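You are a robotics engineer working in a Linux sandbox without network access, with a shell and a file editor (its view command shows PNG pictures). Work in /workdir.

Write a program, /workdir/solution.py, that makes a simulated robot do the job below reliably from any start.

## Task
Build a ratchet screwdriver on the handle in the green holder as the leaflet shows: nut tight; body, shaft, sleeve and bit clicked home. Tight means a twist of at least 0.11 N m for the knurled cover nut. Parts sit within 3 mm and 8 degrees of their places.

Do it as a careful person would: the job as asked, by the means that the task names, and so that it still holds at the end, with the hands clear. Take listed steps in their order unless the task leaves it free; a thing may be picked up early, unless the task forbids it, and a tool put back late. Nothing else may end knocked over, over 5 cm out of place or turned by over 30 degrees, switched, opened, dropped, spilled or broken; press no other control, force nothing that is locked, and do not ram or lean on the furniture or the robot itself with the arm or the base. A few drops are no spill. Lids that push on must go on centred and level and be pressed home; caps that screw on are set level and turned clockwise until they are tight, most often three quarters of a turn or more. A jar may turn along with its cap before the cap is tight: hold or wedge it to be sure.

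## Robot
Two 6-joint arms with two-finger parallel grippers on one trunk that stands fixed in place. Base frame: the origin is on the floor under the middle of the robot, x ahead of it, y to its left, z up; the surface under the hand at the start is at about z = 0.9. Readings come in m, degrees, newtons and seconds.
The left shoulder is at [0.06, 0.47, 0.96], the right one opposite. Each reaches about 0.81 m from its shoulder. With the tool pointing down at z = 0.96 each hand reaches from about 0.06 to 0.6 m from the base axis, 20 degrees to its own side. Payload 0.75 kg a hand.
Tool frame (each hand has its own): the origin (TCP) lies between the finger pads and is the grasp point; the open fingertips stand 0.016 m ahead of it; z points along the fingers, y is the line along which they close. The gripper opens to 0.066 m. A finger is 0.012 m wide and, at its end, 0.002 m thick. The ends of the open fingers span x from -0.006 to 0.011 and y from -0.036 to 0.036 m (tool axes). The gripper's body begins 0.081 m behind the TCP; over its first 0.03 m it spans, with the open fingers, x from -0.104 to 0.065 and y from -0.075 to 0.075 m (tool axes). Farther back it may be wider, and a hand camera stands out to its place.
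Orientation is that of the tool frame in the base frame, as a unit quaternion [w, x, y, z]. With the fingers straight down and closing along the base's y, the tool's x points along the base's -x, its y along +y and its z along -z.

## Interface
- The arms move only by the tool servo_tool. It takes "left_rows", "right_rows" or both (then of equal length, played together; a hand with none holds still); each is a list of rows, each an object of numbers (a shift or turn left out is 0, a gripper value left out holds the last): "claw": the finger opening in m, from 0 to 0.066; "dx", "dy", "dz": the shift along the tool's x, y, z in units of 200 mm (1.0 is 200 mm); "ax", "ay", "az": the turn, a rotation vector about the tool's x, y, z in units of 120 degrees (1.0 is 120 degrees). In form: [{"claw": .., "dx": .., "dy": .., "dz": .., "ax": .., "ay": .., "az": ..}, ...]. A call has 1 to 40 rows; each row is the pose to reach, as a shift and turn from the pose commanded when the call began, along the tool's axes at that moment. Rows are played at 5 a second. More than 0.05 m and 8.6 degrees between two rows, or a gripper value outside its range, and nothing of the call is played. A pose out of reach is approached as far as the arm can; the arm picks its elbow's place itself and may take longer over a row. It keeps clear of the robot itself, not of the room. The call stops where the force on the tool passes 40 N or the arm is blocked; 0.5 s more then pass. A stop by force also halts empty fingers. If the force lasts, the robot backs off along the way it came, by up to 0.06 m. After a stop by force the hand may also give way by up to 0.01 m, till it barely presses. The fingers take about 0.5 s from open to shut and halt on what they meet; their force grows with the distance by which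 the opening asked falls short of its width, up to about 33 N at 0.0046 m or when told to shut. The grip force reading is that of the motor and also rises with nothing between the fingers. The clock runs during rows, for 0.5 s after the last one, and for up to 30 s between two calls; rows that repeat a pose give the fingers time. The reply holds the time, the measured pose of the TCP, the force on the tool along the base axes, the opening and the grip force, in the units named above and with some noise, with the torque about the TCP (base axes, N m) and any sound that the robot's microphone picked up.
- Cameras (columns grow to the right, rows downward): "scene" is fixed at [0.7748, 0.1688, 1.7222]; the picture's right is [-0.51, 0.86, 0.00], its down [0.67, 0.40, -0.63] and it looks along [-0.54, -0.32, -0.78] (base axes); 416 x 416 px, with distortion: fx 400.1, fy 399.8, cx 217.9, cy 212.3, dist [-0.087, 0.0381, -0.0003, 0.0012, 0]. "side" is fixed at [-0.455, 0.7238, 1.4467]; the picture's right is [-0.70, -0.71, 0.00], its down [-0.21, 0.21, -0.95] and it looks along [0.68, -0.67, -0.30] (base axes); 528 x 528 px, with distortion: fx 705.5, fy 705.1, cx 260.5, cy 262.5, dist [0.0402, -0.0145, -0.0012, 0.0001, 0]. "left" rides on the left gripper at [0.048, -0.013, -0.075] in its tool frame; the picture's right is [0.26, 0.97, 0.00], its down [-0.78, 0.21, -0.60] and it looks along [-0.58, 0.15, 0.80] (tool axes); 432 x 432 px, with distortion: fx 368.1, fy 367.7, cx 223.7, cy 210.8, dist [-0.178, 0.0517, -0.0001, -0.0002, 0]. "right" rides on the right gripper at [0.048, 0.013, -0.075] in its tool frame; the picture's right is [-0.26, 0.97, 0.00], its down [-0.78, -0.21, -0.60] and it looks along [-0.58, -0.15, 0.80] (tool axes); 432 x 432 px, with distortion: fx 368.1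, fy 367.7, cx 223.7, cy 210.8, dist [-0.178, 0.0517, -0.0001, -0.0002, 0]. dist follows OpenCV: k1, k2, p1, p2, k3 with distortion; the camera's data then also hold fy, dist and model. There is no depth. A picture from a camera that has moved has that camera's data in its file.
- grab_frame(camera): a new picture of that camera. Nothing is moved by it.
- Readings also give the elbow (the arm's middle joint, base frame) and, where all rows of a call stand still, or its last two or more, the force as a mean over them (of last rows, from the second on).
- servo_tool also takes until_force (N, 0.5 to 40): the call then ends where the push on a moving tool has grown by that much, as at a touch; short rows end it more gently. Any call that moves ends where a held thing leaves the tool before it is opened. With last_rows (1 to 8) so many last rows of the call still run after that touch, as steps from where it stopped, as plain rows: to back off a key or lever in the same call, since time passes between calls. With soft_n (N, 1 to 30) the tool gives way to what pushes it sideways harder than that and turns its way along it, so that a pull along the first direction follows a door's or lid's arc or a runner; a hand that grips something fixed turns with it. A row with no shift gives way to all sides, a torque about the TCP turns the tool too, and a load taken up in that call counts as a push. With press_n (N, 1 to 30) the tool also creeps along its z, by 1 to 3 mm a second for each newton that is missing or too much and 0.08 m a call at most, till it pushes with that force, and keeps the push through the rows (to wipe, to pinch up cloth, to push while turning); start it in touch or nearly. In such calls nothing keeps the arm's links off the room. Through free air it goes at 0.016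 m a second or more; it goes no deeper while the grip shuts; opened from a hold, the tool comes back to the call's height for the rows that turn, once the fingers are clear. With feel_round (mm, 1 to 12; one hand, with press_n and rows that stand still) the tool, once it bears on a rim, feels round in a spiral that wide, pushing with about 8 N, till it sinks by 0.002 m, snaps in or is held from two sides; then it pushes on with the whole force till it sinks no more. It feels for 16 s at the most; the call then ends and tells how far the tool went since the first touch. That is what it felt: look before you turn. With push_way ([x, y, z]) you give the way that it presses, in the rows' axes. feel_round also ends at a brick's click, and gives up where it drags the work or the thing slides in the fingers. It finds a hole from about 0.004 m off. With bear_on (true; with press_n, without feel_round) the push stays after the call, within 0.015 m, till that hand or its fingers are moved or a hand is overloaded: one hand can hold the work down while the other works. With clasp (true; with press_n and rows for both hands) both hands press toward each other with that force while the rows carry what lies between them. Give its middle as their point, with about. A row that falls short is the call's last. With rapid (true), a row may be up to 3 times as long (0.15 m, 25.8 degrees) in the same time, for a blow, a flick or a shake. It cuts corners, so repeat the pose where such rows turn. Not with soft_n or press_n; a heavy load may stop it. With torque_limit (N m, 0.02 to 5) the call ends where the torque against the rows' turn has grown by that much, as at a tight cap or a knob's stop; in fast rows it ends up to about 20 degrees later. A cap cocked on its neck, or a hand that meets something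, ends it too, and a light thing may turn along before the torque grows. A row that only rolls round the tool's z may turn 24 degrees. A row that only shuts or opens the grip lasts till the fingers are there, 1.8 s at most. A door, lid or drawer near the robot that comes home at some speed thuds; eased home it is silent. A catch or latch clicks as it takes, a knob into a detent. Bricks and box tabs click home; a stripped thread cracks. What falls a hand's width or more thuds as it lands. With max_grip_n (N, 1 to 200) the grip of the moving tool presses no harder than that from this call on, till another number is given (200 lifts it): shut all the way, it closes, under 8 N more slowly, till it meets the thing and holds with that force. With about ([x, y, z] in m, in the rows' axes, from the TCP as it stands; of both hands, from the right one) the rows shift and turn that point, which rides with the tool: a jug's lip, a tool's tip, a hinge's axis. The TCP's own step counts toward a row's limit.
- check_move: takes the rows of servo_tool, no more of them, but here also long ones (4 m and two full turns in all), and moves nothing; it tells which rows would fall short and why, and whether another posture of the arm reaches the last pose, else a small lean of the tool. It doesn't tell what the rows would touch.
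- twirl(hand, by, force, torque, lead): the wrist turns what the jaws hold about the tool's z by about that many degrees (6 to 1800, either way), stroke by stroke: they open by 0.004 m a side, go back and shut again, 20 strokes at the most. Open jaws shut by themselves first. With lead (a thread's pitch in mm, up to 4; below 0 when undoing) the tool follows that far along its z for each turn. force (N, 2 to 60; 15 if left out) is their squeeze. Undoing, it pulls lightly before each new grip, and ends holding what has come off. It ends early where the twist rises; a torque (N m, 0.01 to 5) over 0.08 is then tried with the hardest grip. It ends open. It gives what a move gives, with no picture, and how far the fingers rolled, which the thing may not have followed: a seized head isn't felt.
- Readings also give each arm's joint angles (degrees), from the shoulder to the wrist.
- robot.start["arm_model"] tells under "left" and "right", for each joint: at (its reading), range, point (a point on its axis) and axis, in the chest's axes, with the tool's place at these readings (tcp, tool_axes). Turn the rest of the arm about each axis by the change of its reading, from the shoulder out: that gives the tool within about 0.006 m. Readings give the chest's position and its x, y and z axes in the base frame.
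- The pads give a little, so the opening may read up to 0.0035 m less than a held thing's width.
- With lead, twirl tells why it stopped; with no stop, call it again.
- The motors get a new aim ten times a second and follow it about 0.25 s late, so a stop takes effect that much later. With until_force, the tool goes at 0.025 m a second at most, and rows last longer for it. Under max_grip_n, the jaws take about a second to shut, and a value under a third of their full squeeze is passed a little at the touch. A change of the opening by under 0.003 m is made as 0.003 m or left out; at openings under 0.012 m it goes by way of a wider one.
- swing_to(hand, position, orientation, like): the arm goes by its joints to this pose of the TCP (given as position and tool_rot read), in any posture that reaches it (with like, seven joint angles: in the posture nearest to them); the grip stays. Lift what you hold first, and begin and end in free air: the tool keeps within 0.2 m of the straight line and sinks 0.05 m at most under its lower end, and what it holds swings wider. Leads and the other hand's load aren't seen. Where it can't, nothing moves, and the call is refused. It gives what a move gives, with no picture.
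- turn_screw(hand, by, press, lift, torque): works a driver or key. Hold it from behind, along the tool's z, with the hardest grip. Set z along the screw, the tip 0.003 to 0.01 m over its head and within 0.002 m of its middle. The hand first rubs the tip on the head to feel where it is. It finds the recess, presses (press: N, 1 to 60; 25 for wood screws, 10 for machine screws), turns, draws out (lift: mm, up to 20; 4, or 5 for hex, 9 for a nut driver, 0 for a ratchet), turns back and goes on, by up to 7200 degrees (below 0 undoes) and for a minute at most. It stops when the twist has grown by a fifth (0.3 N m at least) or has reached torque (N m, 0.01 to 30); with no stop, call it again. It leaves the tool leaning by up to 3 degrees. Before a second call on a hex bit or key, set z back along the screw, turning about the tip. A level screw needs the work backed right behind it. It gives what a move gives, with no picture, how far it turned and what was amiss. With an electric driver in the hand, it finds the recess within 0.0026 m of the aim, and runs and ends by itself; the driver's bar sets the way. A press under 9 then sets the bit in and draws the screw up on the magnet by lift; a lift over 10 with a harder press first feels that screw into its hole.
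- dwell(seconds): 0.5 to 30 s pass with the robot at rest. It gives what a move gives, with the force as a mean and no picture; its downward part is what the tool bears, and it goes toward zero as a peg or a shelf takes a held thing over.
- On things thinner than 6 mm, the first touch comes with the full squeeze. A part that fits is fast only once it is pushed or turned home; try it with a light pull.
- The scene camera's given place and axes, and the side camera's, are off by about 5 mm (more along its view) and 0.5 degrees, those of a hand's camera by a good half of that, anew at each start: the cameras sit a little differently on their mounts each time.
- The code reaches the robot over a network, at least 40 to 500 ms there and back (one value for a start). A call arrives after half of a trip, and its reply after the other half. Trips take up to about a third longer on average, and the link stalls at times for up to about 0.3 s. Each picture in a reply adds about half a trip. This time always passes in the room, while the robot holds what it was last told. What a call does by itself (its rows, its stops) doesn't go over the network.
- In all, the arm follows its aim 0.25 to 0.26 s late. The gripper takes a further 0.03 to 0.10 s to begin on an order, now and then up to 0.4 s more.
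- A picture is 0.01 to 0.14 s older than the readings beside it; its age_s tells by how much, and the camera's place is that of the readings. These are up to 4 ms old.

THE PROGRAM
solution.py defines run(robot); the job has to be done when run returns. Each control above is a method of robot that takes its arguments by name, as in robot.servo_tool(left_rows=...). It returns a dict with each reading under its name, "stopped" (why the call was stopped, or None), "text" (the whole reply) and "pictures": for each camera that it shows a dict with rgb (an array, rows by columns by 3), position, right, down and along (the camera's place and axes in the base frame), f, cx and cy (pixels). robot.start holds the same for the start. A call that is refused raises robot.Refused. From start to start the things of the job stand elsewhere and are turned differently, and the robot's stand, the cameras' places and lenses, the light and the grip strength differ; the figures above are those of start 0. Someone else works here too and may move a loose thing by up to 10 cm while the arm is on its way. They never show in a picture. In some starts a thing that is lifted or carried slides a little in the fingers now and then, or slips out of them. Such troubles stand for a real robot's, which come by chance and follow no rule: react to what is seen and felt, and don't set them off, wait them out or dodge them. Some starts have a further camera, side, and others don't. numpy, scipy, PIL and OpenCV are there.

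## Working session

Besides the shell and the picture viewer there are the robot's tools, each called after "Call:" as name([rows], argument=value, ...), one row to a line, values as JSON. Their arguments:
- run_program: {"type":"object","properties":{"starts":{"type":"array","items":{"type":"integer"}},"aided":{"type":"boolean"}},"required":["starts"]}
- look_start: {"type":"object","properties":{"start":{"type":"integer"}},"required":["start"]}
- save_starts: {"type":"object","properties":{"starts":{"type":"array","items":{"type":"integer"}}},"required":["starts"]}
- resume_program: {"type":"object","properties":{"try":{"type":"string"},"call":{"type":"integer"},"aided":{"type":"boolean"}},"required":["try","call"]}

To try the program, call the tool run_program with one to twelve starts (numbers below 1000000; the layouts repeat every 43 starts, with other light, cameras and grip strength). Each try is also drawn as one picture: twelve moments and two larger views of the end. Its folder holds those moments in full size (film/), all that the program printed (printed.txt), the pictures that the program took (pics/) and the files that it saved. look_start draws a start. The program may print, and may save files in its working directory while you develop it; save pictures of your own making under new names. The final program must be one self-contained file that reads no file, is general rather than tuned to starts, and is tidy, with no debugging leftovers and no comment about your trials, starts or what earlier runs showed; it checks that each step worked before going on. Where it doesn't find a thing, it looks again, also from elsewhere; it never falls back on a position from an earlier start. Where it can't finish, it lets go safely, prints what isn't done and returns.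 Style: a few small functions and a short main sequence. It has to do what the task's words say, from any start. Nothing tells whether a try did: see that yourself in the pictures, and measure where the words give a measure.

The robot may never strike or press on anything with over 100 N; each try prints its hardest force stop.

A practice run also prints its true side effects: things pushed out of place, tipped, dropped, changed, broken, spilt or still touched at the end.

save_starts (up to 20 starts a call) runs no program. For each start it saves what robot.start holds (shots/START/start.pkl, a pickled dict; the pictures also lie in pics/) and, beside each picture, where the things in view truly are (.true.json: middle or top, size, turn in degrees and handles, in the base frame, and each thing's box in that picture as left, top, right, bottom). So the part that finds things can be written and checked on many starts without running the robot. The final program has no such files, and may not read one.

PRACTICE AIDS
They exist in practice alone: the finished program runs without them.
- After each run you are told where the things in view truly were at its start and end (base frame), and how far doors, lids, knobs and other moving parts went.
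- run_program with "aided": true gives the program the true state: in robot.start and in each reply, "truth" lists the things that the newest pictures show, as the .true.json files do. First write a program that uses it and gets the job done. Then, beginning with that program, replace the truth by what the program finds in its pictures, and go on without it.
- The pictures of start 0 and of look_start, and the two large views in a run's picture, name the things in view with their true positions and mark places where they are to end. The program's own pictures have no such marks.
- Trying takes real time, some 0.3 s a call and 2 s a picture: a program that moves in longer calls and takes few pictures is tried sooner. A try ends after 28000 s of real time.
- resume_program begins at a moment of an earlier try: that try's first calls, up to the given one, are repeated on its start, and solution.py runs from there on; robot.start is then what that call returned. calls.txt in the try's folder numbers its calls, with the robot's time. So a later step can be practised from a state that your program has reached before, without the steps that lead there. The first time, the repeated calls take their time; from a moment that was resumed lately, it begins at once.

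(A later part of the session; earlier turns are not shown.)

```bash
cd /workdir/runs; for s in 64 71; do f=049_start$s/log.txt; n=$(grep -n "bit does not go in" $f | head -1 | cut -d: -f1); m=$(grep -n "plan bit" $f | awk -F: -v n=$n '$1<n{x=$1} END{print x}'); echo "== $s"; sed -n "${m},${n}p" $f | grep -v "^    among\|route" | cut -c1-150 | head -24; done; grep -h "plan bit" 049_start*/log.txt | grep sleeve | cut -c1-120
```

```text
== 64
 plan bit right cost 149 lean 25 -64 w8 to sleeve up [0.371, -0.169, 1.12] [53, 24, 88, 27, 64, -86] [18, 14, 78, 64, 101, 82] 11s
   look 391 r d4.0 [-4.4 -3.0 -0.2 -0.2 0.0 -0.4] 0.71  bit:0.74 [0.2 0.1 -0.0 0.0 0.1 -0.1] T 
   look 392 r d0.8 [-0.1 0.2 0.5 0.0 -0.0 -0.0] 0.70  bit:0.74 [0.0 -0.1 -0.0 0.0 0.0 -0.0] T 
   look 393 r d0.7 [0.0 -0.1 -0.0 -0.0 -0.0 -0.0] 0.65  bit:0.67 [-0.0 0.0 0.0 0.0 0.0 -0.1] T 
  picked F[-0.1, 0.4, -1.3] w4.7
   look 394 r d6.0 [-0.7 1.1 -2.9 -1.0 0.2 -0.2] 0.84/0.87 sleeve:-1.00 bit:0.64 [-0.2 0.0 0.5 -5.2 2.9 2.0] T 
   look 395 r d6.0 [0.2 -0.2 0.6 0.1 -0.0 0.0] 0.85 sleeve:-1.00 bit:0.57 [-0.0 -0.0 -0.2 -0.1 -0.3 0.1] T 
   look 396 r d0.5 [0.0 0.0 0.0 -0.0 0.0 -0.0] 0.85 sleeve:-1.00 bit:0.59 [0.0 0.0 0.1 -0.3 0.3 0.1] T 
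   look 397 r d0.5 [0.0 -0.0 0.0 -0.0 0.0 -0.0] 0.85 sleeve:-1.00 bit:0.60 [-0.0 -0.0 -0.0 -0.0 -0.1 0.0] T 
   look 398 r d6.0 [0.1 0.3 0.4 -0.1 -0.0 0.0] 0.85 sleeve:-1.00 bit:0.58 [-0.0 0.0 -0.0 0.0 -0.0 -0.0] T 
   look 399 r d6.0 [-0.1 -0.0 0.1 -0.0 -0.1 0.0] 0.85 sleeve:-1.00 bit:0.57 [0.0 0.0 0.0 -0.0 0.0 -0.0] T 
   look 400 r d6.0 [-0.5 0.1 0.3 -0.0 -0.2 -0.0] 0.85 sleeve:-1.00 bit:0.56 [-0.0 -0.0 -0.1 -0.0 -0.1 0.0] T 
   look 401 r d6.0 [0.0 0.0 0.2 0.0 0.1 -0.0] 0.85 sleeve:-1.00 bit:0.55 [0.0 -0.0 -0.0 0.1 -0.1 -0.0] T 
   look 402 r d0.5 [-0.0 -0.0 0.0 0.0 0.0 -0.0] 0.84 sleeve:-1.00 bit:0.53 [0.1 0.0 0.2 -0.3 0.4 0.1] T 
   look 403 r d0.5 [-0.0 -0.0 -0.0 -0.0 0.0 0.0] 0.86 sleeve:-1.00 bit:0.64 [0.0 0.0 -0.0 -0.0 0.2 -0.1] T 
   look 404 r d6.0 [-2.1 -0.1 1.7 -0.0 -0.4 -0.1] 0.84 sleeve:-1.00 bit:0.57 [0.1 0.0 0.3 -0.0 0.6 -0.1] T 
   look 405 r d6.0 [-0.4 -0.0 -0.2 0.0 0.0 -0.1] 0.86 sleeve:-1.00 bit:0.63 [0.0 -0.0 -0.0 -0.2 0.1 0.1] T 
   look 406 r d6.0 [0.8 0.3 0.9 -0.1 0.1 0.1] 0.86 sleeve:-1.00 bit:0.68 [-0.0 -0.0 -0.1 -0.2 -0.1 0.1] T 
   look 407 r d6.0 [-1.0 -0.0 0.1 0.1 -0.2 -0.1] 0.86 sleeve:-1.00 bit:0.63 [-0.0 -0.0 -0.1 0.0 -0.3 -0.0] T 
   look 408 r d0.5 [-0.0 0.0 -0.0 0.0 -0.0 0.0] 0.87 sleeve:-1.00 bit:0.67 [0.0 -0.1 -0.1 -0.3 0.1 0.3] T 
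   look 409 r d0.5 [-0.0 0.0 -0.0 -0.0 -0.0 0.0] 0.87 sleeve:-1.00 bit:0.68 [0.0 -0.0 0.0 -0.2 0.2 0.2] T 
   look 410 r d6.0 [-0.1 0.4 0.9 -0.0 -0.0 -0.0] 0.91 sleeve:-1.00 bit:0.73 [0.1 -0.0 0.1 -0.1 0.3 0.1] T 
   look 411 r d6.0 [1.2 1.3 0.7 -0.1 0.2 0.0] 0.91 sleeve:-1.00 bit:0.73 [0.0 -0.0 0.1 -0.1 0.2 0.1] T 
   look 412 r d6.0 [-1.0 -0.0 0.0 -0.1 -0.3 -0.0] 0.91 sleeve:-1.00 bit:0.75 [0.0 -0.0 -0.0 -0.2 0.0 0.2] T 
== 71
 plan bit right cost 145 lean 25 -65 w8 to sleeve up [0.376, -0.178, 1.12] [58, 0, 122, 6, 33, -11] [16, 15, 78, 64, 102, 82] 22s
   look 175 r d2.1 [1.2 1.2 1.3 0.6 -0.0 0.3] 0.84  bit:0.76 [-0.2 -0.2 -0.0 0.2 0.1 0.1] T 
   look 176 r d0.8 [0.2 -0.2 -0.3 0.0 0.1 -0.0] 0.78  bit:0.73 [-0.0 0.1 0.0 0.0 0.0 -0.1] T 
   look 177 r d0.7 [0.2 -0.2 -0.1 0.0 0.1 0.0] 0.76  bit:0.68 [-0.1 0.1 -0.0 0.0 0.1 -0.1] T 
  picked F[0.9, 1.0, 0.4] w4.6
   look 178 r d6.0 [1.1 -0.3 -0.7 -0.1 -0.6 1.1] 0.84 sleeve:-1.00 bit:-1.00 [-0.1 -0.0 -0.1 -0.0 -0.1 -0.0] T 
   look 179 r d0.5 [-0.0 -0.0 0.0 0.0 0.0 0.0] 0.87 sleeve:-1.00 bit:0.62 [-0.1 0.0 0.0 0.1 0.0 -0.0] T 
   look 180 r d6.0 [-0.0 -3.4 1.2 -0.0 0.1 -0.0] 0.87 sleeve:-1.00 bit:0.57 [0.1 -0.0 0.1 0.0 0.4 0.0] T 
   look 181 r d0.5 [-0.0 0.0 -0.0 0.0 -0.0 0.0] 0.87 sleeve:-1.00 bit:0.61 [0.1 0.0 0.1 0.0 0.3 0.0] T 
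   look 182 r d0.5 [-0.0 -0.0 -0.0 0.0 -0.0 -0.0] 0.89 sleeve:-1.00 bit:0.69 [-0.0 0.0 0.2 0.3 0.2 -0.1] T 
   look 183 r d6.0 [0.1 -0.6 -0.5 0.2 -0.0 -0.2] 0.90 sleeve:-1.00 bit:0.72 [0.0 0.0 0.1 0.1 0.1 -0.0] T 
   look 184 r d6.0 [-0.4 -0.4 -0.8 0.2 -0.1 0.0] 0.90 sleeve:-1.00 bit:-1.00 [-0.1 -0.0 -0.0 -0.0 0.1 0.0] T 
   look 185 r d0.5 [-0.0 0.0 -0.0 0.0 -0.0 0.0] 0.88 sleeve:-1.00 bit:0.62 [-0.1 0.0 0.2 0.1 0.0 -0.1] T 
   look 186 r d6.0 [0.0 -0.5 -0.2 0.3 -0.1 -0.2] 0.88 sleeve:-1.00 bit:0.62 [-0.0 0.0 0.2 0.0 0.2 -0.1] T 
   look 187 r d6.0 [-0.1 -0.2 -0.3 -0.0 -0.0 0.0] 0.88 sleeve:-1.00 bit:0.63 [-0.0 0.0 0.1 -0.0 0.1 -0.1] T 
   look 188 r d0.5 [0.0 0.0 -0.0 0.0 -0.0 -0.0] 0.89 sleeve:-1.00 bit:0.64 [-0.0 0.0 0.1 -0.0 0.1 -0.1] T 
   look 189 r d0.5 [0.0 0.0 -0.0 0.0 -0.0 -0.0] 0.89 sleeve:-1.00 bit:0.64 [-0.0 0.0 0.1 -0.1 0.0 -0.0] T 
   look 190 r d6.0 [0.0 -0.0 -0.3 -0.1 0.0 0.1] 0.88 sleeve:-1.00 bit:0.65 [-0.0 0.0 0.1 -0.0 0.0 -0.1] T 
   look 191 r d6.0 [-0.2 -0.1 0.2 0.1 -0.0 -0.0] 0.89 sleeve:-1.00 bit:0.65 [-0.0 0.0 0.1 -0.0 0.0 -0.0] T 
   look 192 r d6.0 [-0.1 -0.2 0.2 0.0 -0.0 -0.0] 0.88 sleeve:-1.00 bit:0.65 [-0.0 0.0 0.1 -0.1 0.1 -0.1] T 
   look 193 r d6.0 [-0.3 0.0 0.0 -0.1 -0.0 -0.0] 0.86 sleeve:-1.00 bit:0.59 [-0.1 0.0 0.1 0.1 -0.0 -0.1] T 
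   look 194 r d0.5 [-0.0 -0.0 0.0 0.0 -0.0 0.0] 0.87 sleeve:-1.00 bit:0.60 [-0.0 0.0 0.0 -0.0 -0.1 -0.0] T 
   look 195 r d0.5 [-0.0 0.0 -0.0 0.0 -0.0 0.0] 0.87 sleeve:-1.00 bit:0.60 [-0.0 0.0 0.0 -0.0 -0.1 -0.0] T 
   look 196 r d6.0 [-0.0 -0.1 -0.1 -0.1 -0.1 -0.0] 0.88 sleeve:-1.00 bit:0.63 [0.0 -0.0 0.0 -0.2 -0.0 0.0] T 
 plan bit right cost 13 lean 20 20 w6 to sleeve up [0.42, -0.215, 1.12] [61, 29, 70, -4, 61, 12] [36, 5, 69, -1, 86, 4] 
 plan bit right cost 15 lean 20 20 w6 to sleeve up [0.42, -0.214, 1.12] [52, 32, 65, -10, 65, 32] [36, 5, 69, -1, 86, 4]
 plan bit right cost 150 lean 25 -64 w8 to sleeve up [0.369, -0.169, 1.12] [54, 23, 89, 27, 63, -85] [18, 14, 77, 63, 10
 plan bit right cost 149 lean 25 -64 w8 to sleeve up [0.371, -0.169, 1.12] [53, 24, 88, 27, 64, -86] [18, 14, 78, 64, 10
 plan bit right cost 26 lean 16 15 w6 to sleeve up [0.37, -0.164, 1.12] [52, 28, 71, 5, 66, -18] [47, 9, 63, -5, 94, 15]
 plan bit right cost 12 lean 20 19 w6 to sleeve up [0.419, -0.22, 1.12] [49, 32, 65, 0, 63, -1] [36, 4, 70, -2, 87, 5] 1
 plan bit right cost 13 lean 20 20 w6 to sleeve up [0.419, -0.213, 1.12] [54, 25, 77, 4, 58, -12] [37, 5, 69, -3, 86, 7]
 plan bit right cost 12 lean 20 20 w6 to sleeve up [0.376, -0.17, 1.12] [61, 31, 68, -6, 62, 17] [46, 4, 70, -5, 86, 14]
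 plan bit right cost 174 lean 29 -65 w8 to sleeve up [0.374, -0.178, 1.12] [60, 8, 114, -17, 32, -1] [21, -14, 112, 65, 
 plan bit right cost 174 lean 29 -65 w8 to sleeve up [0.374, -0.178, 1.12] [60, 8, 114, -17, 32, 0] [63, -16, 114, -64, 
 plan bit right cost 174 lean 29 -65 w8 to sleeve up [0.374, -0.179, 1.12] [60, 7, 114, -16, 32, -3] [63, -17, 115, -63,
 plan bit right cost 145 lean 25 -65 w8 to sleeve up [0.376, -0.178, 1.12] [58, 0, 122, 6, 33, -11] [16, 15, 78, 64, 102
 plan bit right cost 16 lean 16 15 w6 to sleeve up [0.373, -0.176, 1.12] [51, 30, 68, -1, 66, 2] [45, 7, 66, -4, 93, 14]
 plan bit right cost 15 lean 15 15 w6 to sleeve up [0.424, -0.279, 1.12] [55, 28, 71, -7, 68, 32] [27, 2, 72, 1, 91, -3]
 plan bit right cost 150 lean 25 -65 w8 to sleeve up [0.422, -0.066, 1.12] [63, 35, 68, -24, 65, 68] [68, 16, 76, -64, 7
 plan bit right cost 150 lean 25 -65 w8 to sleeve up [0.425, -0.063, 1.12] [63, 36, 68, -24, 65, 67] [68, 17, 74, -64, 7
 plan bit right cost 146 lean 25 -65 w8 to sleeve up [0.424, -0.062, 1.12] [62, 33, 72, -1, 50, 2] [61, 4, 92, -58, 41, 
 plan bit right cost 170 lean 20 -70 w8 to sleeve up [0.423, -0.065, 1.12] [39, 18, 96, 1, 46, -4] [36, 2, 99, 70, 34, 1
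 plan bit right cost 10 lean 20 20 w6 to sleeve up [0.372, -0.176, 1.12] [52, 30, 69, 0, 61, 0] [46, 3, 72, -5, 86, 15] 
 plan bit right cost 11 lean 20 20 w6 to sleeve up [0.375, -0.179, 1.12] [51, 27, 74, -2, 59, 5] [45, 3, 72, -5, 86, 16]
 plan bit right cost 14 lean 20 20 w6 to sleeve up [0.421, -0.217, 1.12] [54, 29, 71, -11, 63, 33] [36, 5, 69, -1, 86, 4
```

```bash
cd /workdir/runs; for s in 61 76; do f=049_start$s/log.txt; n=$(grep -n "bush does not go in" $f | head -1 | cut -d: -f1); m=$(grep -n "plan bush" $f | awk -F: -v n=$n '$1<n{x=$1} END{print x}'); echo "== $s"; sed -n "${m},${n}p" $f | grep -v "route" | cut -c1-150 | head -34; done
```

```text
== 61
 plan bush right cost 12 lean 10 10 w14 to body up [0.42, -0.214, 1.019] [60, 33, 68, -1, 69, 5] [35, 10, 82, 2, 79, -10] 3s
   look 44 r d6.0 [0.4 -0.5 0.5 -0.0 -0.1 0.0] 0.76  bush:0.61 [-0.4 0.0 -0.1 -0.5 0.3 0.0] T 
   look 45 r d0.7 [0.0 -0.2 -0.2 0.0 0.0 -0.0] 0.73  bush:0.60 [-0.0 0.1 -0.0 -0.0 0.1 -0.0] T 
   look 46 r d0.7 [-0.2 -0.0 0.1 -0.1 0.0 0.0] 0.72  bush:0.59 [0.1 0.0 -0.0 -0.1 -0.1 0.0] T 
  picked F[-2.2, -3.3, -2.3] w13.3
   look 47 r d4.0 [-0.1 -0.2 -0.1 -0.2 -0.1 -0.1] 0.64/0.64 body:0.58 bush:0.64 [0.3 -0.0 0.2 0.0 0.5 -0.0] T 
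   look 48 r d0.8 [-0.4 -0.1 -0.4 0.0 -0.0 0.1] 0.65/0.65 body:0.64 bush:0.66 [-0.0 -0.0 0.0 -0.1 -0.1 0.0] T 
     enter [0.1 -0.7 -1.6 -0.2 1.0 -0.0] F[1.0, 0.9, 1.6] w13.3 4 None
     sink [0.7 0.7 2.3 0.6 -0.6 0.0] F[3.4, 2.8, 10.1] w13.3 3 True
   look 49 r d0.7 [-0.0 -0.3 0.3 0.1 -0.0 0.0] 0.67/0.68 body:0.68 bush:0.66 [-0.0 -0.0 0.1 -0.1 -0.1 -0.0] T 
   look 50 r d1.0 [-0.1 -0.2 -0.2 -0.1 0.1 0.0] 0.65/0.65 body:0.61 bush:0.63 [-0.0 0.0 0.0 0.0 0.1 0.0] T 
   look 51 r d0.5 [-0.0 -0.0 -0.0 0.0 -0.0 0.0] 0.65/0.65 body:0.61 bush:0.63 [-0.0 -0.0 0.0 0.0 -0.0 -0.0] T 
    among 63 [-0.0 -0.0 0.0 0.0 -0.1 -0.0] yaw -30
   look 52 r d0.5 [0.0 -0.0 0.0 -0.0 0.0 0.0] 0.65/0.65 body:0.61 bush:0.63 [-0.0 -0.0 0.0 0.0 -0.0 -0.0] T 
    among 63 63 62 [-0.0 -0.0 0.0 0.0 0.0 -0.0] yaw -30
   look 53 r d0.8 [-0.0 -0.1 -0.0 0.0 -0.1 0.0] 0.63/0.64 body:0.61 bush:0.59 [0.0 0.0 -0.0 -0.0 -0.2 0.0] T 
     enter [0.4 0.4 -1.6 -0.3 1.2 -0.3] F[-0.8, -0.8, 1.6] w13.3 4 None
     sink [0.7 1.4 2.5 0.7 -0.8 0.1] F[5.6, 3.5, 11.3] w13.3 3 True
   look 54 r d0.8 [-0.3 -0.2 0.1 0.1 -0.1 0.0] 0.68/0.69 body:0.69 bush:0.67 [-0.0 -0.0 0.1 -0.1 0.0 -0.0] T 
   look 55 r d1.0 [-0.0 -0.1 -0.2 -0.1 -0.1 -0.0] 0.64/0.64 body:0.59 bush:0.63 [0.0 -0.0 -0.0 0.0 0.2 -0.0] T 
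   look 56 r d0.8 [-0.4 -0.2 -0.2 -0.0 0.0 0.0] 0.66/0.66 body:0.65 bush:0.64 [0.0 0.0 -0.0 -0.0 -0.2 0.0] T 
     enter [-0.0 0.5 -0.4 -0.1 0.4 -0.4] F[1.3, 1.7, 3.8] w13.3 8 None
     sink [1.0 1.8 2.6 0.9 -1.1 0.1] F[2.5, 2.2, 9.8] w13.3 5 False
   look 57 r d0.8 [-0.5 -0.2 -0.3 0.1 -0.2 -0.1] 0.63/0.68 body:0.66 bush:0.76 [0.5 -0.1 -0.2 -0.1 7.1 0.1] T 
   look 58 r d1.0 [-0.4 -0.3 -0.4 -0.1 -0.1 -0.1] 0.64/0.68 body:0.62 bush:0.71 [0.6 -0.0 -0.3 -0.1 7.3 0.1] T 
   look 59 r d1.8 [-0.4 0.0 -0.6 -0.0 -0.2 -0.1] 0.68/0.68 body:0.64 bush:0.69 [0.1 0.0 -0.1 0.0 0.1 0.0] T 
     enter [-0.3 0.2 -0.5 -0.9 0.2 0.0] F[-2.4, -1.3, 1.1] w13.3 7 None
     sink [1.4 1.7 3.4 1.0 -1.1 -0.2] F[0.9, -0.9, 9.2] w13.3 3 False
   look 60 r d0.7 [0.0 -0.2 -0.1 0.1 -0.0 0.0] 0.72/0.73 body:0.71 bush:0.74 [-0.0 0.0 0.0 -0.0 0.1 0.0] T 
   look 61 r d1.0 [0.0 0.2 -0.8 -0.1 -0.0 -0.2] 0.67/0.67 body:0.64 bush:0.69 [-0.0 0.0 0.0 0.1 -0.0 0.0] T 
   look 62 r d1.2 [-0.2 0.5 0.1 0.1 -0.0 0.0] 0.68/0.68 body:0.64 bush:0.68 [0.1 -0.0 -0.1 -0.0 -0.0 -0.0] T 
     enter [0.0 -0.2 -0.5 0.1 0.4 -0.6] F[0.3, -0.6, 4.7] w13.3 10 None
     sink [0.8 1.2 3.8 1.1 -1.1 -0.1] F[5.0, 2.1, 10.9] w13.3 3 False
   look 63 r d0.9 [-0.1 -0.1 -0.2 0.0 0.1 0.0] 0.72/0.73 body:0.69 bush:0.73 [-0.0 -0.0 0.1 -0.0 0.9 -0.0] T 
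== 76
 plan bush right cost 60 lean 35 35 w14 to body up [0.423, -0.066, 1.019] [68, 45, 53, -6, 48, 11] [45, 14, 82, 11, 51, -19] 0s
   look 82 r d6.0 [2.5 1.6 1.8 -0.1 -0.3 0.4] 0.73  bush:0.67 [0.0 0.3 -0.1 -0.2 -0.0 0.0] T 
   look 83 r d0.8 [-0.4 -0.7 0.1 0.0 0.1 0.0] 0.77  bush:0.71 [0.1 0.2 -0.0 0.0 -0.0 0.0] T 
   look 84 r d0.6 [-0.0 0.1 0.0 0.0 0.0 0.0] 0.77  bush:0.73 [0.0 -0.0 0.0 -0.1 -0.1 0.0] T 
  picked F[2.9, 8.0, 1.0] w13.3
   look 85 r d4.0 [-0.0 -0.1 -0.0 -0.0 -0.0 -0.0] 0.73 body:0.71 bush:0.81 [-0.0 -0.1 -0.3 -0.1 -0.1 -0.3] T 
   look 86 r d0.7 [-0.6 -0.3 -0.2 -0.1 0.1 0.1] 0.72/0.73 body:0.68 bush:0.77 [0.1 0.0 -0.1 0.0 0.0 0.0] T 
     enter [1.6 2.0 0.0 -0.5 0.3 0.2] F[1.5, 0.1, 0.5] w13.3 12 None
     sink [1.3 1.8 2.7 0.8 -0.7 0.0] F[1.2, 0.4, 4.3] w13.3 5 False
   look 87 r d0.7 [-0.0 -0.4 -0.1 0.1 -0.1 -0.1] 0.70/0.70 body:0.66 bush:0.76 [-0.1 -0.0 0.1 -0.0 -0.1 -0.0] T 
   look 88 r d1.0 [0.1 0.4 -0.1 -0.1 0.0 0.0] 0.73 body:0.70 bush:0.81 [-0.0 -0.0 0.0 -0.0 -0.1 -0.1] T 
   look 89 r d0.5 [0.0 0.0 -0.0 0.0 -0.0 0.0] 0.73 body:0.71 bush:0.81 [-0.0 -0.0 0.0 0.0 -0.0 -0.0] T 
    among 82 [-0.0 -0.0 0.0 0.0 -0.0 -0.0] yaw -1
   look 90 r d0.5 [0.0 -0.0 0.0 0.0 0.0 -0.0] 0.73 body:0.71 bush:0.81 [0.0 -0.0 -0.0 -0.0 0.0 -0.0] T 
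    among 81 81 80 [-0.0 -0.0 0.0 0.0 -0.0 -0.0] yaw -1
   look 91 r d0.8 [-0.0 -0.1 -0.2 0.0 0.0 0.0] 0.72/0.72 body:0.70 bush:0.77 [0.0 0.0 -0.1 0.0 0.0 0.0] T 
     enter [0.4 0.4 -1.5 -0.8 0.7 0.1] F[-1.3, -0.9, -0.5] w13.3 12 None
     sink [1.5 1.5 2.7 0.9 -0.7 0.0] F[-0.6, 0.0, 4.5] w13.3 3 True
   look 92 r d0.8 [-0.3 -0.6 0.1 -0.0 -0.1 -0.1] 0.70/0.70 body:0.66 bush:0.75 [-0.1 -0.0 0.1 -0.0 -0.0 -0.0] T 
   look 93 r d1.1 [0.3 0.0 0.1 0.1 0.1 0.1] 0.74 body:0.72 bush:0.81 [-0.1 -0.0 0.1 -0.1 0.0 -0.1] T 
   look 94 r d0.9 [-0.1 -0.2 -0.1 -0.0 -0.0 0.0] 0.72/0.72 body:0.69 bush:0.78 [0.0 0.0 -0.1 0.0 0.0 0.0] T 
     enter [1.3 1.4 -1.5 -0.5 0.7 0.0] F[1.6, 1.6, 2.4] w13.3 5 None
     sink [2.4 2.1 2.7 0.9 -0.9 0.1] F[5.1, 4.6, 8.2] w13.3 3 True
   look 95 r d0.8 [-0.6 -0.5 -0.0 0.0 -0.0 -0.1] 0.70/0.71 body:0.67 bush:0.76 [-0.1 0.0 0.1 -0.0 -0.1 0.0] T 
   look 96 r d1.1 [0.1 0.2 -0.1 -0.1 0.1 0.1] 0.73 body:0.71 bush:0.80 [-0.1 -0.0 0.1 -0.0 -0.1 0.0] T 
   look 97 r d0.8 [-0.3 -0.4 -0.2 -0.0 -0.0 0.1] 0.72/0.73 body:0.70 bush:0.78 [0.0 0.0 -0.1 -0.0 0.1 0.0] T 
     enter [-0.0 0.1 -1.6 -0.7 0.8 -0.1] F[-2.8, -2.3, -2.2] w13.3 5 None
     sink [1.3 1.2 2.6 1.0 -0.7 -0.1] F[2.4, 2.6, 6.2] w13.3 3 True
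   look 98 r d0.8 [-0.6 -0.4 0.0 0.1 -0.1 -0.1] 0.70/0.71 body:0.67 bush:0.76 [-0.0 0.0 0.0 0.0 -0.0 0.0] T 
   look 99 r d1.1 [0.2 0.1 -0.1 -0.0 -0.0 0.0] 0.73 body:0.71 bush:0.81 [-0.0 0.0 0.0 0.0 0.0 0.0] T 
   look 100 r d1.4 [-0.3 0.1 0.1 -0.1 0.1 -0.0] 0.75/0.76 body:0.70 bush:0.79 [0.0 -0.0 -0.0 0.0 0.1 -0.0] T 
     enter [2.2 1.0 -0.1 -0.6 0.2 0.2] F[1.8, 1.3, 3.7] w13.3 6 None
     sink [1.7 1.3 3.6 1.0 -0.8 -0.1] F[1.5, 0.9, 6.3] w13.4 3 False
   look 101 r d0.8 [-0.3 -0.4 -0.1 0.0 -0.0 -0.0] 0.73/0.74 body:0.68 bush:0.73 [-0.1 0.0 -0.1 0.2 -0.2 -0.0] T 
```

```bash
cd /workdir/runs; for d in 044* 047* 049*; do awk -v d=$d '/^MOUNT/{on=($2=="bush")} on&&/plan bush/{lean=$7" "$8; body=($11=="body")} on&&body&&/enter/{e=$2" "$3" "$4} on&&body&&/ sink/{s=s" | "e" > "$2" "$3" "$4" "$NF; n++} /^DONE bush/{print d, "lean", lean, substr(s,1,150), n; s="";n=0}' $d/log.txt; done | cut -c1-200
```

```text
044_start45 lean 35 35  | [0.0 0.9 -3.1 > [-0.4 -0.4 -2.1 True 1
044_start48 lean 20 20  | [0.7 0.4 -1.9 > [0.6 1.7 0.6 True 1
044_start50 lean 10 10  | [-0.0 -0.2 -1.6 > [-0.4 0.1 0.6 True 1
044_start52 lean 15 15  | [-0.2 -0.3 -2.3 > [0.1 0.2 -0.5 True 1
044_start57 lean 20 20  | [0.4 0.9 -2.4 > [1.1 1.9 1.4 True 1
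044_start63 lean 10 10  | [0.4 -0.0 -2.3 > [0.4 -0.1 0.8 True 1
044_start70 lean 10 10  | [-0.0 0.3 -3.0 > [-0.2 1.2 0.1 True 1
044_start72 lean 25 25  | [0.3 0.3 -2.6 > [0.6 0.9 1.4 True 1
044_start76 lean 25 25  | [-0.6 0.5 -1.6 > [1.5 0.5 0.0 True 1
044_start80 lean 30 30  | [-1.1 0.0 -1.5 > [-0.7 0.5 -0.5 True 1
044_start82 lean 10 10  | [-0.3 -0.8 -2.1 > [0.3 0.4 -1.0 True 1
047_start46 lean 10 10  | [0.5 0.2 -2.6 > [0.8 0.5 0.4 True 1
047_start47 lean 10 10  | [-1.7 -0.3 -0.5 > [-0.3 -0.0 0.5 False 1
047_start49 lean 10 10  | [0.6 0.3 -2.9 > [1.5 0.6 -0.9 True 1
047_start51 lean 25 25  | [-0.7 -0.1 -2.9 > [1.2 1.4 0.9 True 1
047_start54 lean 10 10  | [0.8 0.1 -3.6 > [0.8 0.1 0.4 True 1
047_start58 lean 10 10  | [-0.2 -0.0 -3.6 > [-0.2 -0.0 0.4 True 1
047_start59 lean 10 10  | [-0.8 1.0 -1.8 > [0.0 0.2 0.4 True 1
047_start60 lean 10 10  | [-1.2 -1.1 -2.7 > [-0.6 -0.0 -0.1 True 1
047_start62 lean 15 15  | [0.1 -0.3 -2.1 > [-0.1 0.1 -0.1 True 1
047_start76 lean 25 25  | [-0.4 -0.3 -2.7 > [0.9 1.2 1.2 True 1
049_start55 lean 10 10  | [0.5 -0.3 -4.4 > [0.5 -0.3 -0.4 True 1
049_start61 lean 10 9  | [0.1 -0.7 -1.6 > [0.7 0.7 2.3 True | [0.4 0.4 -1.6 > [0.7 1.4 2.5 True | [-0.0 0.5 -0.4 > [1.0 1.8 2.6 False | [-0.3 0.2 -0.5 > [1.4 1.7 3.4 False  14
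049_start64 lean 10 10  | [0.8 -0.0 -2.5 > [0.9 1.2 -0.5 True 1
049_start65 lean 10 10  | [0.6 0.6 -2.5 > [0.4 0.4 0.4 True 1
049_start66 lean 10 10  | [0.3 -0.3 -4.4 > [0.3 -0.3 -0.4 True 1
049_start69 lean 10 10  | [-0.4 -0.2 -2.8 > [0.1 0.7 0.3 True 1
049_start71 lean 10 10  | [0.5 0.3 -2.0 > [-0.2 1.5 1.4 True 1
049_start73 lean 10 10  | [-0.2 -0.5 -2.3 > [1.1 0.3 0.3 True 1
049_start76 lean 25 25  | [1.6 2.0 0.0 > [1.3 1.8 2.7 False | [0.4 0.4 -1.5 > [1.5 1.5 2.7 True | [1.3 1.4 -1.5 > [2.4 2.1 2.7 True | [-0.0 0.1 -1.6 > [1.3 1.2 2.6 True | [2 14
049_start78 lean 10 10  | [0.2 0.0 -2.2 > [-0.3 -1.2 -0.4 True 1
049_start86 lean 10 10  | [0.2 0.0 -3.5 > [0.2 0.0 0.5 True 1
049_start87 lean 10 10  | [-0.6 0.3 -1.5 > [0.4 0.5 -0.5 True 1
```

```bash
cd /workdir; R=runs/049_start76; python dev/crop.py 049_start76 4 330 180 260 2 86 87 92 95 98 101 2>&1 | tail -1; cat dev/crop.py
```

```text
import cv2,glob,sys,numpy as np
run,cols,x,y,w,sc=sys.argv[1],*map(int,sys.argv[2:6]),float(sys.argv[6])
h=[]
for n in sys.argv[7:]:
    im=cv2.imread(glob.glob(f'/workdir/runs/{run}/{int(n):03d}*.jpg')[0])[y:y+w,x:x+w]; im=cv2.resize(im,None,fx=sc,fy=sc,interpolation=cv2.INTER_CUBIC); cv2.putText(im,n,(3,14),0,.5,(0,255,255)); h.append(im)
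while len(h)%cols: h.append(0*h[0])
cv2.imwrite('/workdir/v/a.png',np.vstack([np.hstack(h[k:k+cols]) for k in range(0,len(h),cols)]))
```

View /workdir/v/a.png

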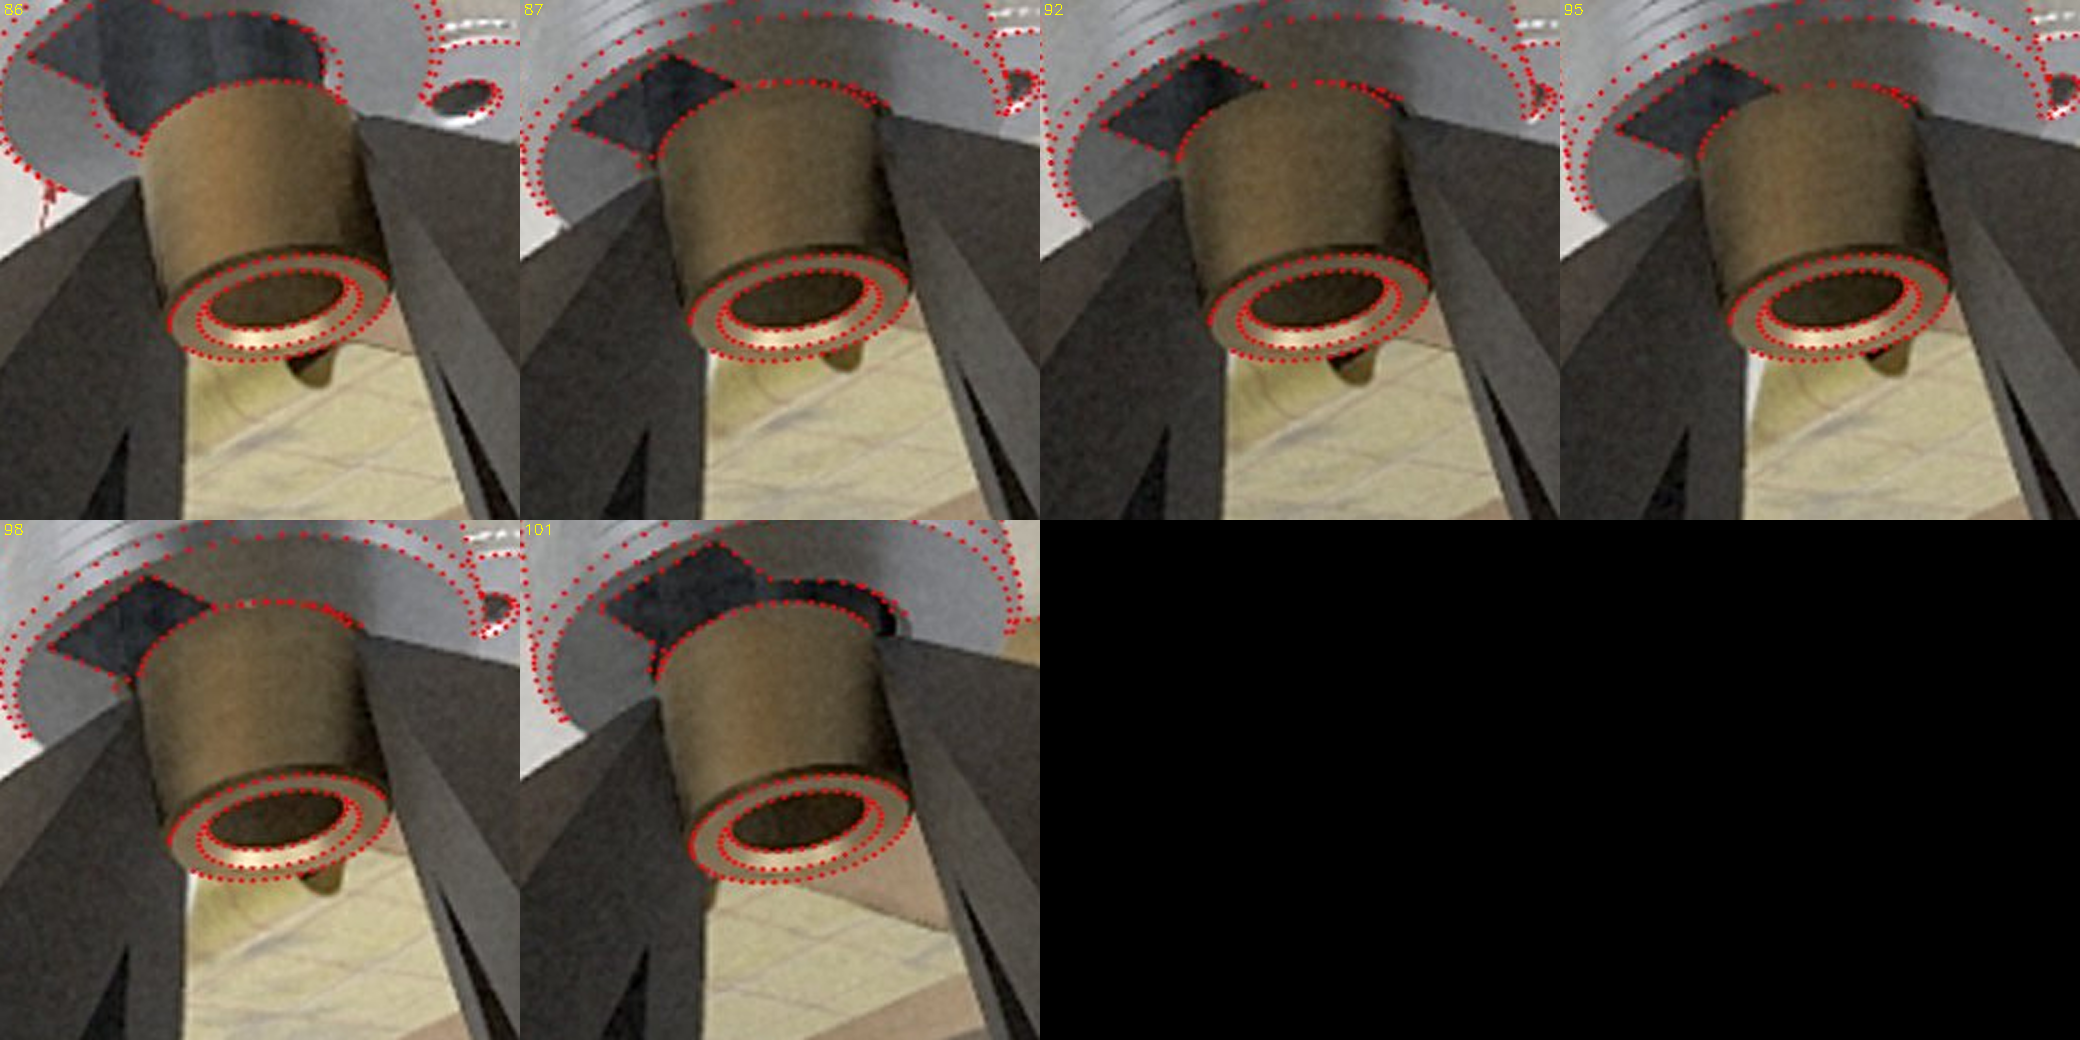

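```bash
cd /workdir/runs; f=049_start64/log.txt; n=$(grep -n "nut is not where it was" $f | head -1 | cut -d: -f1); sed -n "$((n-3)),$((n+260))p" $f | grep -E "glance|!!|found|nut:" | cut -c1-110 | head -45; f=049_start66/log.txt; n=$(grep -n "collar is not where it was" $f | head -1 | cut -d: -f1); sed -n "$((n-9)),$((n+26))p" $f | cut -c1-150
```

```text
   look 91 r d4.0 [0.0 0.0 0.0 0.0 0.0 0.0] 0.20/0.20  nut:0.05 [0.0 0.0 0.0 0.0 0.0 0.0] T 
!! the nut is not where it was call 366
   look 92 r d4.0 [1.2 1.1 0.4 0.0 0.1 0.5] 0.37/0.40 board:0.86 nut:0.16 [2.1 -4.6 -0.0 2.0 1.6 1.0] T 
   look 93 r d0.5 [0.0 -0.0 -0.0 0.0 -0.0 0.0] 0.41/0.41 board:0.85 nut:0.17 [0.0 -0.0 -0.0 0.1 0.1 0.0] T 
   look 94 r d0.6 [0.1 -0.1 -0.1 0.0 -0.0 0.0] 0.36/0.37 board:0.86 nut:0.10 [-0.1 -0.5 0.0 -0.0 0.0 0.0] T 
   look 95 r d0.5 [-0.0 -0.0 -0.0 0.0 -0.0 0.0] 0.36/0.36 board:0.86 nut:0.11 [-0.0 -0.0 0.0 0.0 -0.0 -0.0] T 
  glance nut 0.73 [0.402, 0.043, 0.937] T 
  glance nut 0.51 [0.413, 0.017, 0.945] T 
  glance nut 0.52 [0.417, -0.155, 0.919] T 
  glance nut 0.48 [0.416, -0.165, 0.919] T 
  glance nut 0.42 [0.497, 0.028, 0.919] T 
  glance nut 0.00 False T 
  glance nut 0.00 False T 
  glance nut 0.35 [0.456, -0.022, 0.919] T 
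  glance nut 0.56 [0.423, 0.235, 0.919] T 
  glance nut 0.00 False T 
  glance nut 0.00 False T 
  glance nut 0.00 False T 
  glance nut 0.66 [0.433, -0.039, 0.945] T 
  glance nut 0.00 False T 
  glance nut 0.00 False T 
  glance nut 0.00 False T 
  glance nut 0.64 [0.433, 0.214, 0.945] T 
  glance nut 0.00 False T 
  glance nut 0.00 False T 
  glance nut 0.00 False T 
  glance nut 0.00 False T 
  glance nut 0.58 [0.432, 0.146, 0.945] T 
  glance nut 0.00 False T 
  glance nut 0.00 False T 
  glance nut 0.00 False T 
  glance nut 0.00 False T 
  glance nut 0.00 False T 
  glance nut 0.26 [0.47, 0.02, 0.919] T 
  glance nut 0.00 False T 
  glance nut 0.68 [0.439, 0.077, 0.945] T 
  glance nut 0.00 False T 
  glance nut 0.00 False T 
  glance nut 0.33 [0.354, 0.008, 0.945] T 
!! the nut is not to be seen call 461
  picked F[-1.5, -2.6, -2.8] w37.8
   route collar 3 [-19. -24. 135.] [0. 0. 0.] 3s
   look 108 r d4.0 [-2.1 0.4 0.7 0.1 -0.4 -0.2] 0.58 body:0.65 collar:0.55 [0.1 0.0 -0.0 -0.6 -0.1 0.3] T 
   look 109 r d0.7 [-0.0 -0.1 0.4 0.1 0.1 0.0] 0.57/0.58 body:0.62 collar:0.56 [0.0 0.0 -0.1 -0.1 0.1 0.1] T 
     enter [1.0 -0.1 -3.2 -0.8 -0.2 0.1] F[1.1, -0.1, -0.5] w37.8 5 None
     sink [0.3 -0.2 0.4 -0.0 -0.0 0.3] F[2.5, 1.8, 0.7] w37.8 4 True
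   look 110 r d1.0 [0.3 0.2 -0.4 0.1 -0.0 0.0] 0.51/0.53 body:0.60 collar:0.38 [0.3 -0.0 -0.2 0.1 1.4 -0.1] T 
  release [0.2 0.1 0.1 -1.1 0.7 0.8] F[2.5, 1.8, 0.7] w37.8
   look 111 r d0.9 [-0.3 -0.2 -0.1 -0.0 -0.0 -0.0] 0.51/0.52  collar:0.40 [-0.3 0.0 0.7 -1.1 1.4 0.0] T 
!! the collar is not where it was call 436
 recover [None, None] [44.9, 16.7]
MOUNT collar call 439 clock 959.3 real 963
 find collar
   look 112 r d0.5 [-0.0 0.0 0.1 -0.0 -0.0 0.0] 0.55/0.55  collar:0.36 [1.1 -0.9 -1.5 -5.2 -1.6 -0.4] T 
    among 22 35 32 31 36 31 28 30 [6.2 -1.9 -9.4 -3.5 -49.2 1.3] yaw 3
   look 113 r d0.5 [0.0 -0.0 -0.0 0.0 0.0 0.0] 0.60  collar:0.49 [-0.0 0.1 -0.0 0.2 -0.3 0.0] T 
    among 49 39 37 49 48 47 49 49 [0.0 0.3 -1.0 0.4 -1.0 0.1] yaw 1
   look 114 r d0.5 [0.0 -0.0 0.0 -0.0 0.0 0.0] 0.60 holder:0.67 collar:0.50 [-0.0 0.0 -0.0 0.0 -0.0 0.0] T 
    among 50 [-0.0 0.0 -0.0 0.1 -0.1 0.0] yaw 1
 found [ 0.418 -0.212  1.019] T 
   look 115 r d0.5 [0.1 -0.2 0.4 0.1 -0.1 -0.0] 0.59  collar:0.50 [0.0 0.0 -0.0 0.3 0.0 -0.0] T 
DONE collar yaw 1 T 
MOUNT nut call 442 clock 963.4 real 1009
 plan nut right cost 10 lean 20 20 w39 to body up [0.418, -0.212, 1.033] [48, 32, 66, 0, 61, 1] [35, 3, 90, 3, 67, -12] 1s
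   look 116 r d4.0 [-1.8 4.7 0.2 -0.4 0.5 0.0] 0.63  nut:0.65 [0.3 2.1 -0.1 -0.5 0.7 -0.0] T 
   look 117 r d0.8 [-0.5 0.2 -0.4 -0.0 0.0 -0.0] 0.65  nut:0.67 [0.0 0.7 -0.0 -0.0 0.1 -0.0] T 
   look 118 r d0.8 [-0.2 0.9 -0.1 0.0 -0.0 0.1] 0.66  nut:0.68 [0.1 0.9 0.0 0.0 0.0 -0.0] T 
  picked F[3.2, 3.3, 0.4] w37.8
   route nut 3 [ -8.  -8. 138.] [0. 0. 0.] 1s
   look 119 r d4.0 [-2.3 1.1 -1.2 -0.1 -0.8 -0.4] 0.53/0.54 body:0.49 nut:0.66 [-0.2 -0.2 -0.1 0.6 -0.1 -0.7] T 
   look 120 r d0.7 [-0.3 -0.0 0.0 0.1 -0.1 0.0] 0.55/0.56 body:0.46 nut:0.68 [-0.0 -0.0 0.0 0.0 0.0 -0.1] T 
     enter [0.5 1.1 -4.1 0.0 0.7 0.0] F[-1.3, -1.0, -2.4] w37.8 12 None
     sink [-0.1 1.1 -0.3 0.0 0.2 0.1] F[1.6, 1.7, 2.8] w37.8 1 True
   look 121 r d0.7 [0.4 -0.1 -0.2 0.1 -0.1 -0.0] 0.57 body:0.53 nut:0.67 [0.1 0.0 -0.1 -0.0 0.2 0.0] T 
  release [0.4 0.4 3.5 0.2 0.4 0.1] F[1.6, 1.7, 2.8] w37.8
   look 122 r d0.9 [-0.4 0.2 -0.0 -0.1 0.1 0.2] 0.62  nut:0.70 [0.4 0.2 3.6 0.2 0.6 0.0] T 
```

```bash
cd /workdir/runs; f=049_start73/log.txt; n=$(grep -n "can not get there" $f | head -1 | cut -d: -f1); sed -n "$((n-9)),$((n+22))p" $f | cut -c1-170; echo; f=049_start71/log.txt; n=$(grep -n "MOUNT bit" $f | head -1 | cut -d: -f1); sed -n "$((n)),$((n+60))p" $f | grep -v "^        \|among\|sight" | cut -c1-150 | head -42
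```

```text
 plan bit left cost 149 lean 42 -50 w8 to table up [0.386, -0.026, 0.926] [-54, 32, 80, -44, 45, 96] [-73, 41, 63, 52, 71, 86] 12s
   look 202 l d6.0 [-1.1 2.5 -1.2 0.9 0.3 -0.1] 0.74  bit:0.64 [-0.9 -0.6 0.0 0.0 -0.1 -1.2] T 
   look 203 l d1.0 [-0.2 0.1 -0.2 0.1 -0.1 -0.0] 0.72  bit:0.67 [0.0 -0.1 0.0 -0.1 0.0 0.1] T 
   look 204 l d0.6 [-0.2 -0.1 -0.3 -0.0 -0.0 -0.0] 0.71  bit:0.67 [0.1 0.1 0.0 -0.0 0.1 0.1] T 
  picked F[4.1, -4.7, -1.2] w5.2
   route bit 3 [ 0.  0. 59.] [ 0.  0. 25.] 1s
   look 205 l d6.0 [1.4 -0.3 1.1 -0.3 -0.6 -1.3] 0.54 board:0.79 bit:0.46 [0.3 -0.1 0.2 1.2 -0.8 -1.1] T 
   look 206 l d0.5 [-0.0 0.0 0.0 -0.0 -0.0 -0.0] 0.72 board:0.79 bit:0.65 [-0.0 -0.0 0.0 0.3 0.0 -0.1] T 
    among 49 34 63 63 48 46 55 64 48 0 0 0 0 0 0 0 [-5.3 0.1 -0.2 2.2 -9.9 -0.6] yaw 23
!! the hand can not get there as it holds the part call 793
 recover [None, 'bit'] [0.0, 4.8]
   route bit 3 [0. 0. 0.] [ 0.  0. 39.] 1s
   look 207 l d4.0 [0.0 0.0 0.0 0.0 0.0 0.0] 0.49/0.55 board:-1.00 bit:0.53 [0.1 -0.1 1.6 -1.5 2.1 1.3] T 
   look 208 l d4.0 [0.0 0.0 0.0 0.0 0.0 0.0] 0.44/0.47 board:-1.00 bit:0.57 [-0.3 0.0 -0.3 1.4 -0.7 -0.9] T 
  release [-0.4 0.9 1.9 0.3 0.6 -0.2] F[0.2, -0.3, 1.9] w4.8
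MOUNT bit call 809 clock 2006.1 real 1857
 find bit
   look 209 l d4.0 [0.9 1.8 0.1 0.3 -0.4 -0.2] 0.81  bit:0.60 [-2.2 6.3 -0.0 -0.0 0.0 -1.6] T 
   look 210 l d0.5 [-0.0 0.0 0.0 -0.0 0.0 -0.0] 0.82  bit:0.60 [-0.0 0.0 -0.0 0.0 0.0 -0.0] T 
    among 60 [-0.0 0.1 -0.0 0.0 0.0 -0.0] yaw -152
 found [ 0.35  -0.028  0.904] T 
 plan bit left cost 127 lean 40 -50 w8 to table up [0.385, -0.047, 0.926] [-59, 22, 96, -4, 21, 6] [-50, 27, 89, -52, 28, -111] 15s
   look 211 l d4.0 [-1.9 3.3 0.7 -0.3 -0.1 -0.6] 0.68  bit:0.52 [-0.2 -0.2 -0.0 -0.2 0.1 0.4] T 
   look 212 l d0.8 [-0.4 -0.5 0.1 -0.1 0.1 -0.0] 0.63  bit:0.53 [0.2 0.1 -0.0 -0.0 -0.0 0.2] T 
   look 213 l d0.6 [0.3 -0.1 0.1 -0.0 0.0 0.0] 0.54  bit:0.46 [-0.2 0.0 0.0 0.0 -0.1 -0.3] T 
  picked F[-1.7, 3.3, -2.3] w5.6
   route bit 3 [ 0.  0. 27.] [0. 0. 0.] 1s
   look 214 l d6.0 [-3.5 2.2 -1.6 0.8 1.4 -0.7] 0.71 board:0.90 bit:0.48 [0.4 -0.0 0.0 -0.5 -0.6 0.4] T 
   look 215 l d1.2 [0.4 0.9 -0.9 0.2 -0.0 -0.0] 0.66 board:0.87 bit:0.46 [-0.0 -0.0 0.0 -0.2 0.2 0.1] T 
  release [2.0 -0.9 -1.1 0.7 0.9 1.1] F[-2.3, 2.1, 0.2] w5.6
   look 216 r d4.0 [0.2 1.1 0.5 0.1 -0.1 -0.3] 0.85 board:0.93 bit:0.63 [-0.4 -0.1 0.0 0.2 0.4 -5.1] T 
   look 217 r d0.5 [0.0 -0.0 -0.0 0.0 -0.0 0.0] 0.86 board:0.93 bit:0.63 [-0.0 0.1 0.0 0.0 0.1 -0.2] T 

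MOUNT bit call 703 clock 1471.3 real 1317
 plan bit right cost 174 lean 29 -65 w8 to sleeve up [0.374, -0.178, 1.12] [60, 8, 114, -17, 32, 0] [63, -16, 114, -64, 49, -102] 35s
   look 139 r d4.0 [-1.5 -0.1 -2.5 -0.3 -0.6 -0.1] 0.76  bit:0.54 [-0.5 -0.3 -0.0 0.1 0.2 1.1] T 
   look 140 r d1.0 [0.4 -0.4 0.1 -0.0 -0.0 -0.0] 0.76  bit:0.55 [-0.1 0.1 -0.0 0.0 0.1 0.2] T 
   look 141 r d0.7 [-0.0 -0.1 -0.2 0.1 0.1 0.0] 0.77  bit:0.59 [-0.0 0.1 -0.0 -0.0 0.0 0.2] T 
     < 724 stopped in row 2 (right hand): the held thing left the tool; the commanded pose is now the measured one
    SEND right from [ 59.   9. 111. -14.  35.  -5.] now [ 59.   8. 111. -14.  35.  -5.] [ 59.   8.   0. 111. -14.  35.  -5.] n 2
!! stopped in row 2 (right hand): the held thing left the tool; the commanded pose is now the measured one call 724
 recover [None, None] [0.0, 16.8]
MOUNT bit call 727 clock 1524.9 real 1379
 plan bit right cost 174 lean 29 -65 w8 to sleeve up [0.374, -0.179, 1.12] [60, 7, 114, -16, 32, -3] [63, -17, 115, -63, 48, -102] 51s
   look 142 r d1.1 [-0.5 0.1 0.6 -0.0 0.1 0.0] 0.68  bit:0.26 [-0.1 -0.2 -0.0 0.1 0.1 0.1] T 
!! the bit is not where it was call 729
 recover [None, None] [14.0, 16.8]
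MOUNT bit call 732 clock 1544.1 real 1437
 find bit
   look 143 r d4.0 [-0.7 0.6 1.5 0.1 0.1 0.3] 0.75  bit:0.39 [3.6 -1.3 0.0 -0.0 -0.1 1.9] T 
   look 144 r d0.5 [0.0 0.1 -0.0 0.0 0.0 0.0] 0.75  bit:0.38 [-0.0 -0.1 -0.0 -0.0 -0.0 0.1] T 
   look 145 r d2.3 [-1.3 1.7 1.6 0.1 -0.1 0.4] 0.81  board:0.91 T 
  glance bit 0.84 [0.318, -0.098, 0.903] T 
   look 154 r d2.6 [0.8 1.7 -1.6 0.0 -0.4 -0.2] 0.72  board:0.83 T 
  glance bit 0.97 [0.319, -0.098, 0.903] T 
   look 156 r d0.5 [0.1 0.0 0.1 -0.0 -0.0 -0.0] 0.71  bit:0.61 [-0.2 -0.1 0.0 0.0 0.1 0.3] T 
   look 157 r d0.5 [0.0 0.0 -0.0 -0.0 -0.0 -0.0] 0.71  bit:0.60 [-0.0 -0.0 0.0 0.0 0.0 0.0] T 
 found [ 0.325 -0.082  0.903] T 
 plan bit right cost 177 lean 0 0 w8 to table  [0.295, -0.158, 0.903] [55, 24, 84, 0, 72, -14] [54, 12, 102, 0, 66, 114] 39s
   look 158 r d4.0 [0.8 1.8 1.3 -0.1 -0.4 -0.5] 0.47/0.48  bit:0.10 [-0.1 0.0 -0.0 0.0 0.0 -0.8] T 
!! the bit is not where it was call 741
 recover [None, None] [19.9, 16.8]
MOUNT bit call 744 clock 1587.8 real 1536
 find bit
   look 159 r d4.0 [0.5 0.6 -0.2 -0.0 -0.1 0.3] 0.61  bit:0.11 [-0.2 2.0 0.0 -0.0 -0.0 0.1] T 
   look 160 r d0.5 [0.0 0.0 -0.0 -0.0 -0.0 -0.0] 0.61  bit:0.11 [-0.0 -0.0 -0.0 -0.0 -0.0 0.0] T 
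   look 161 r d3.7 [0.3 0.7 2.8 -0.1 0.0 0.0] 0.86  board:0.92 T 
  glance bit 1.16 [0.266, -0.125, 0.903] T 
   look 170 r d2.3 [-0.2 2.5 0.2 0.6 0.9 0.3] 0.86  board:0.90 T 
```

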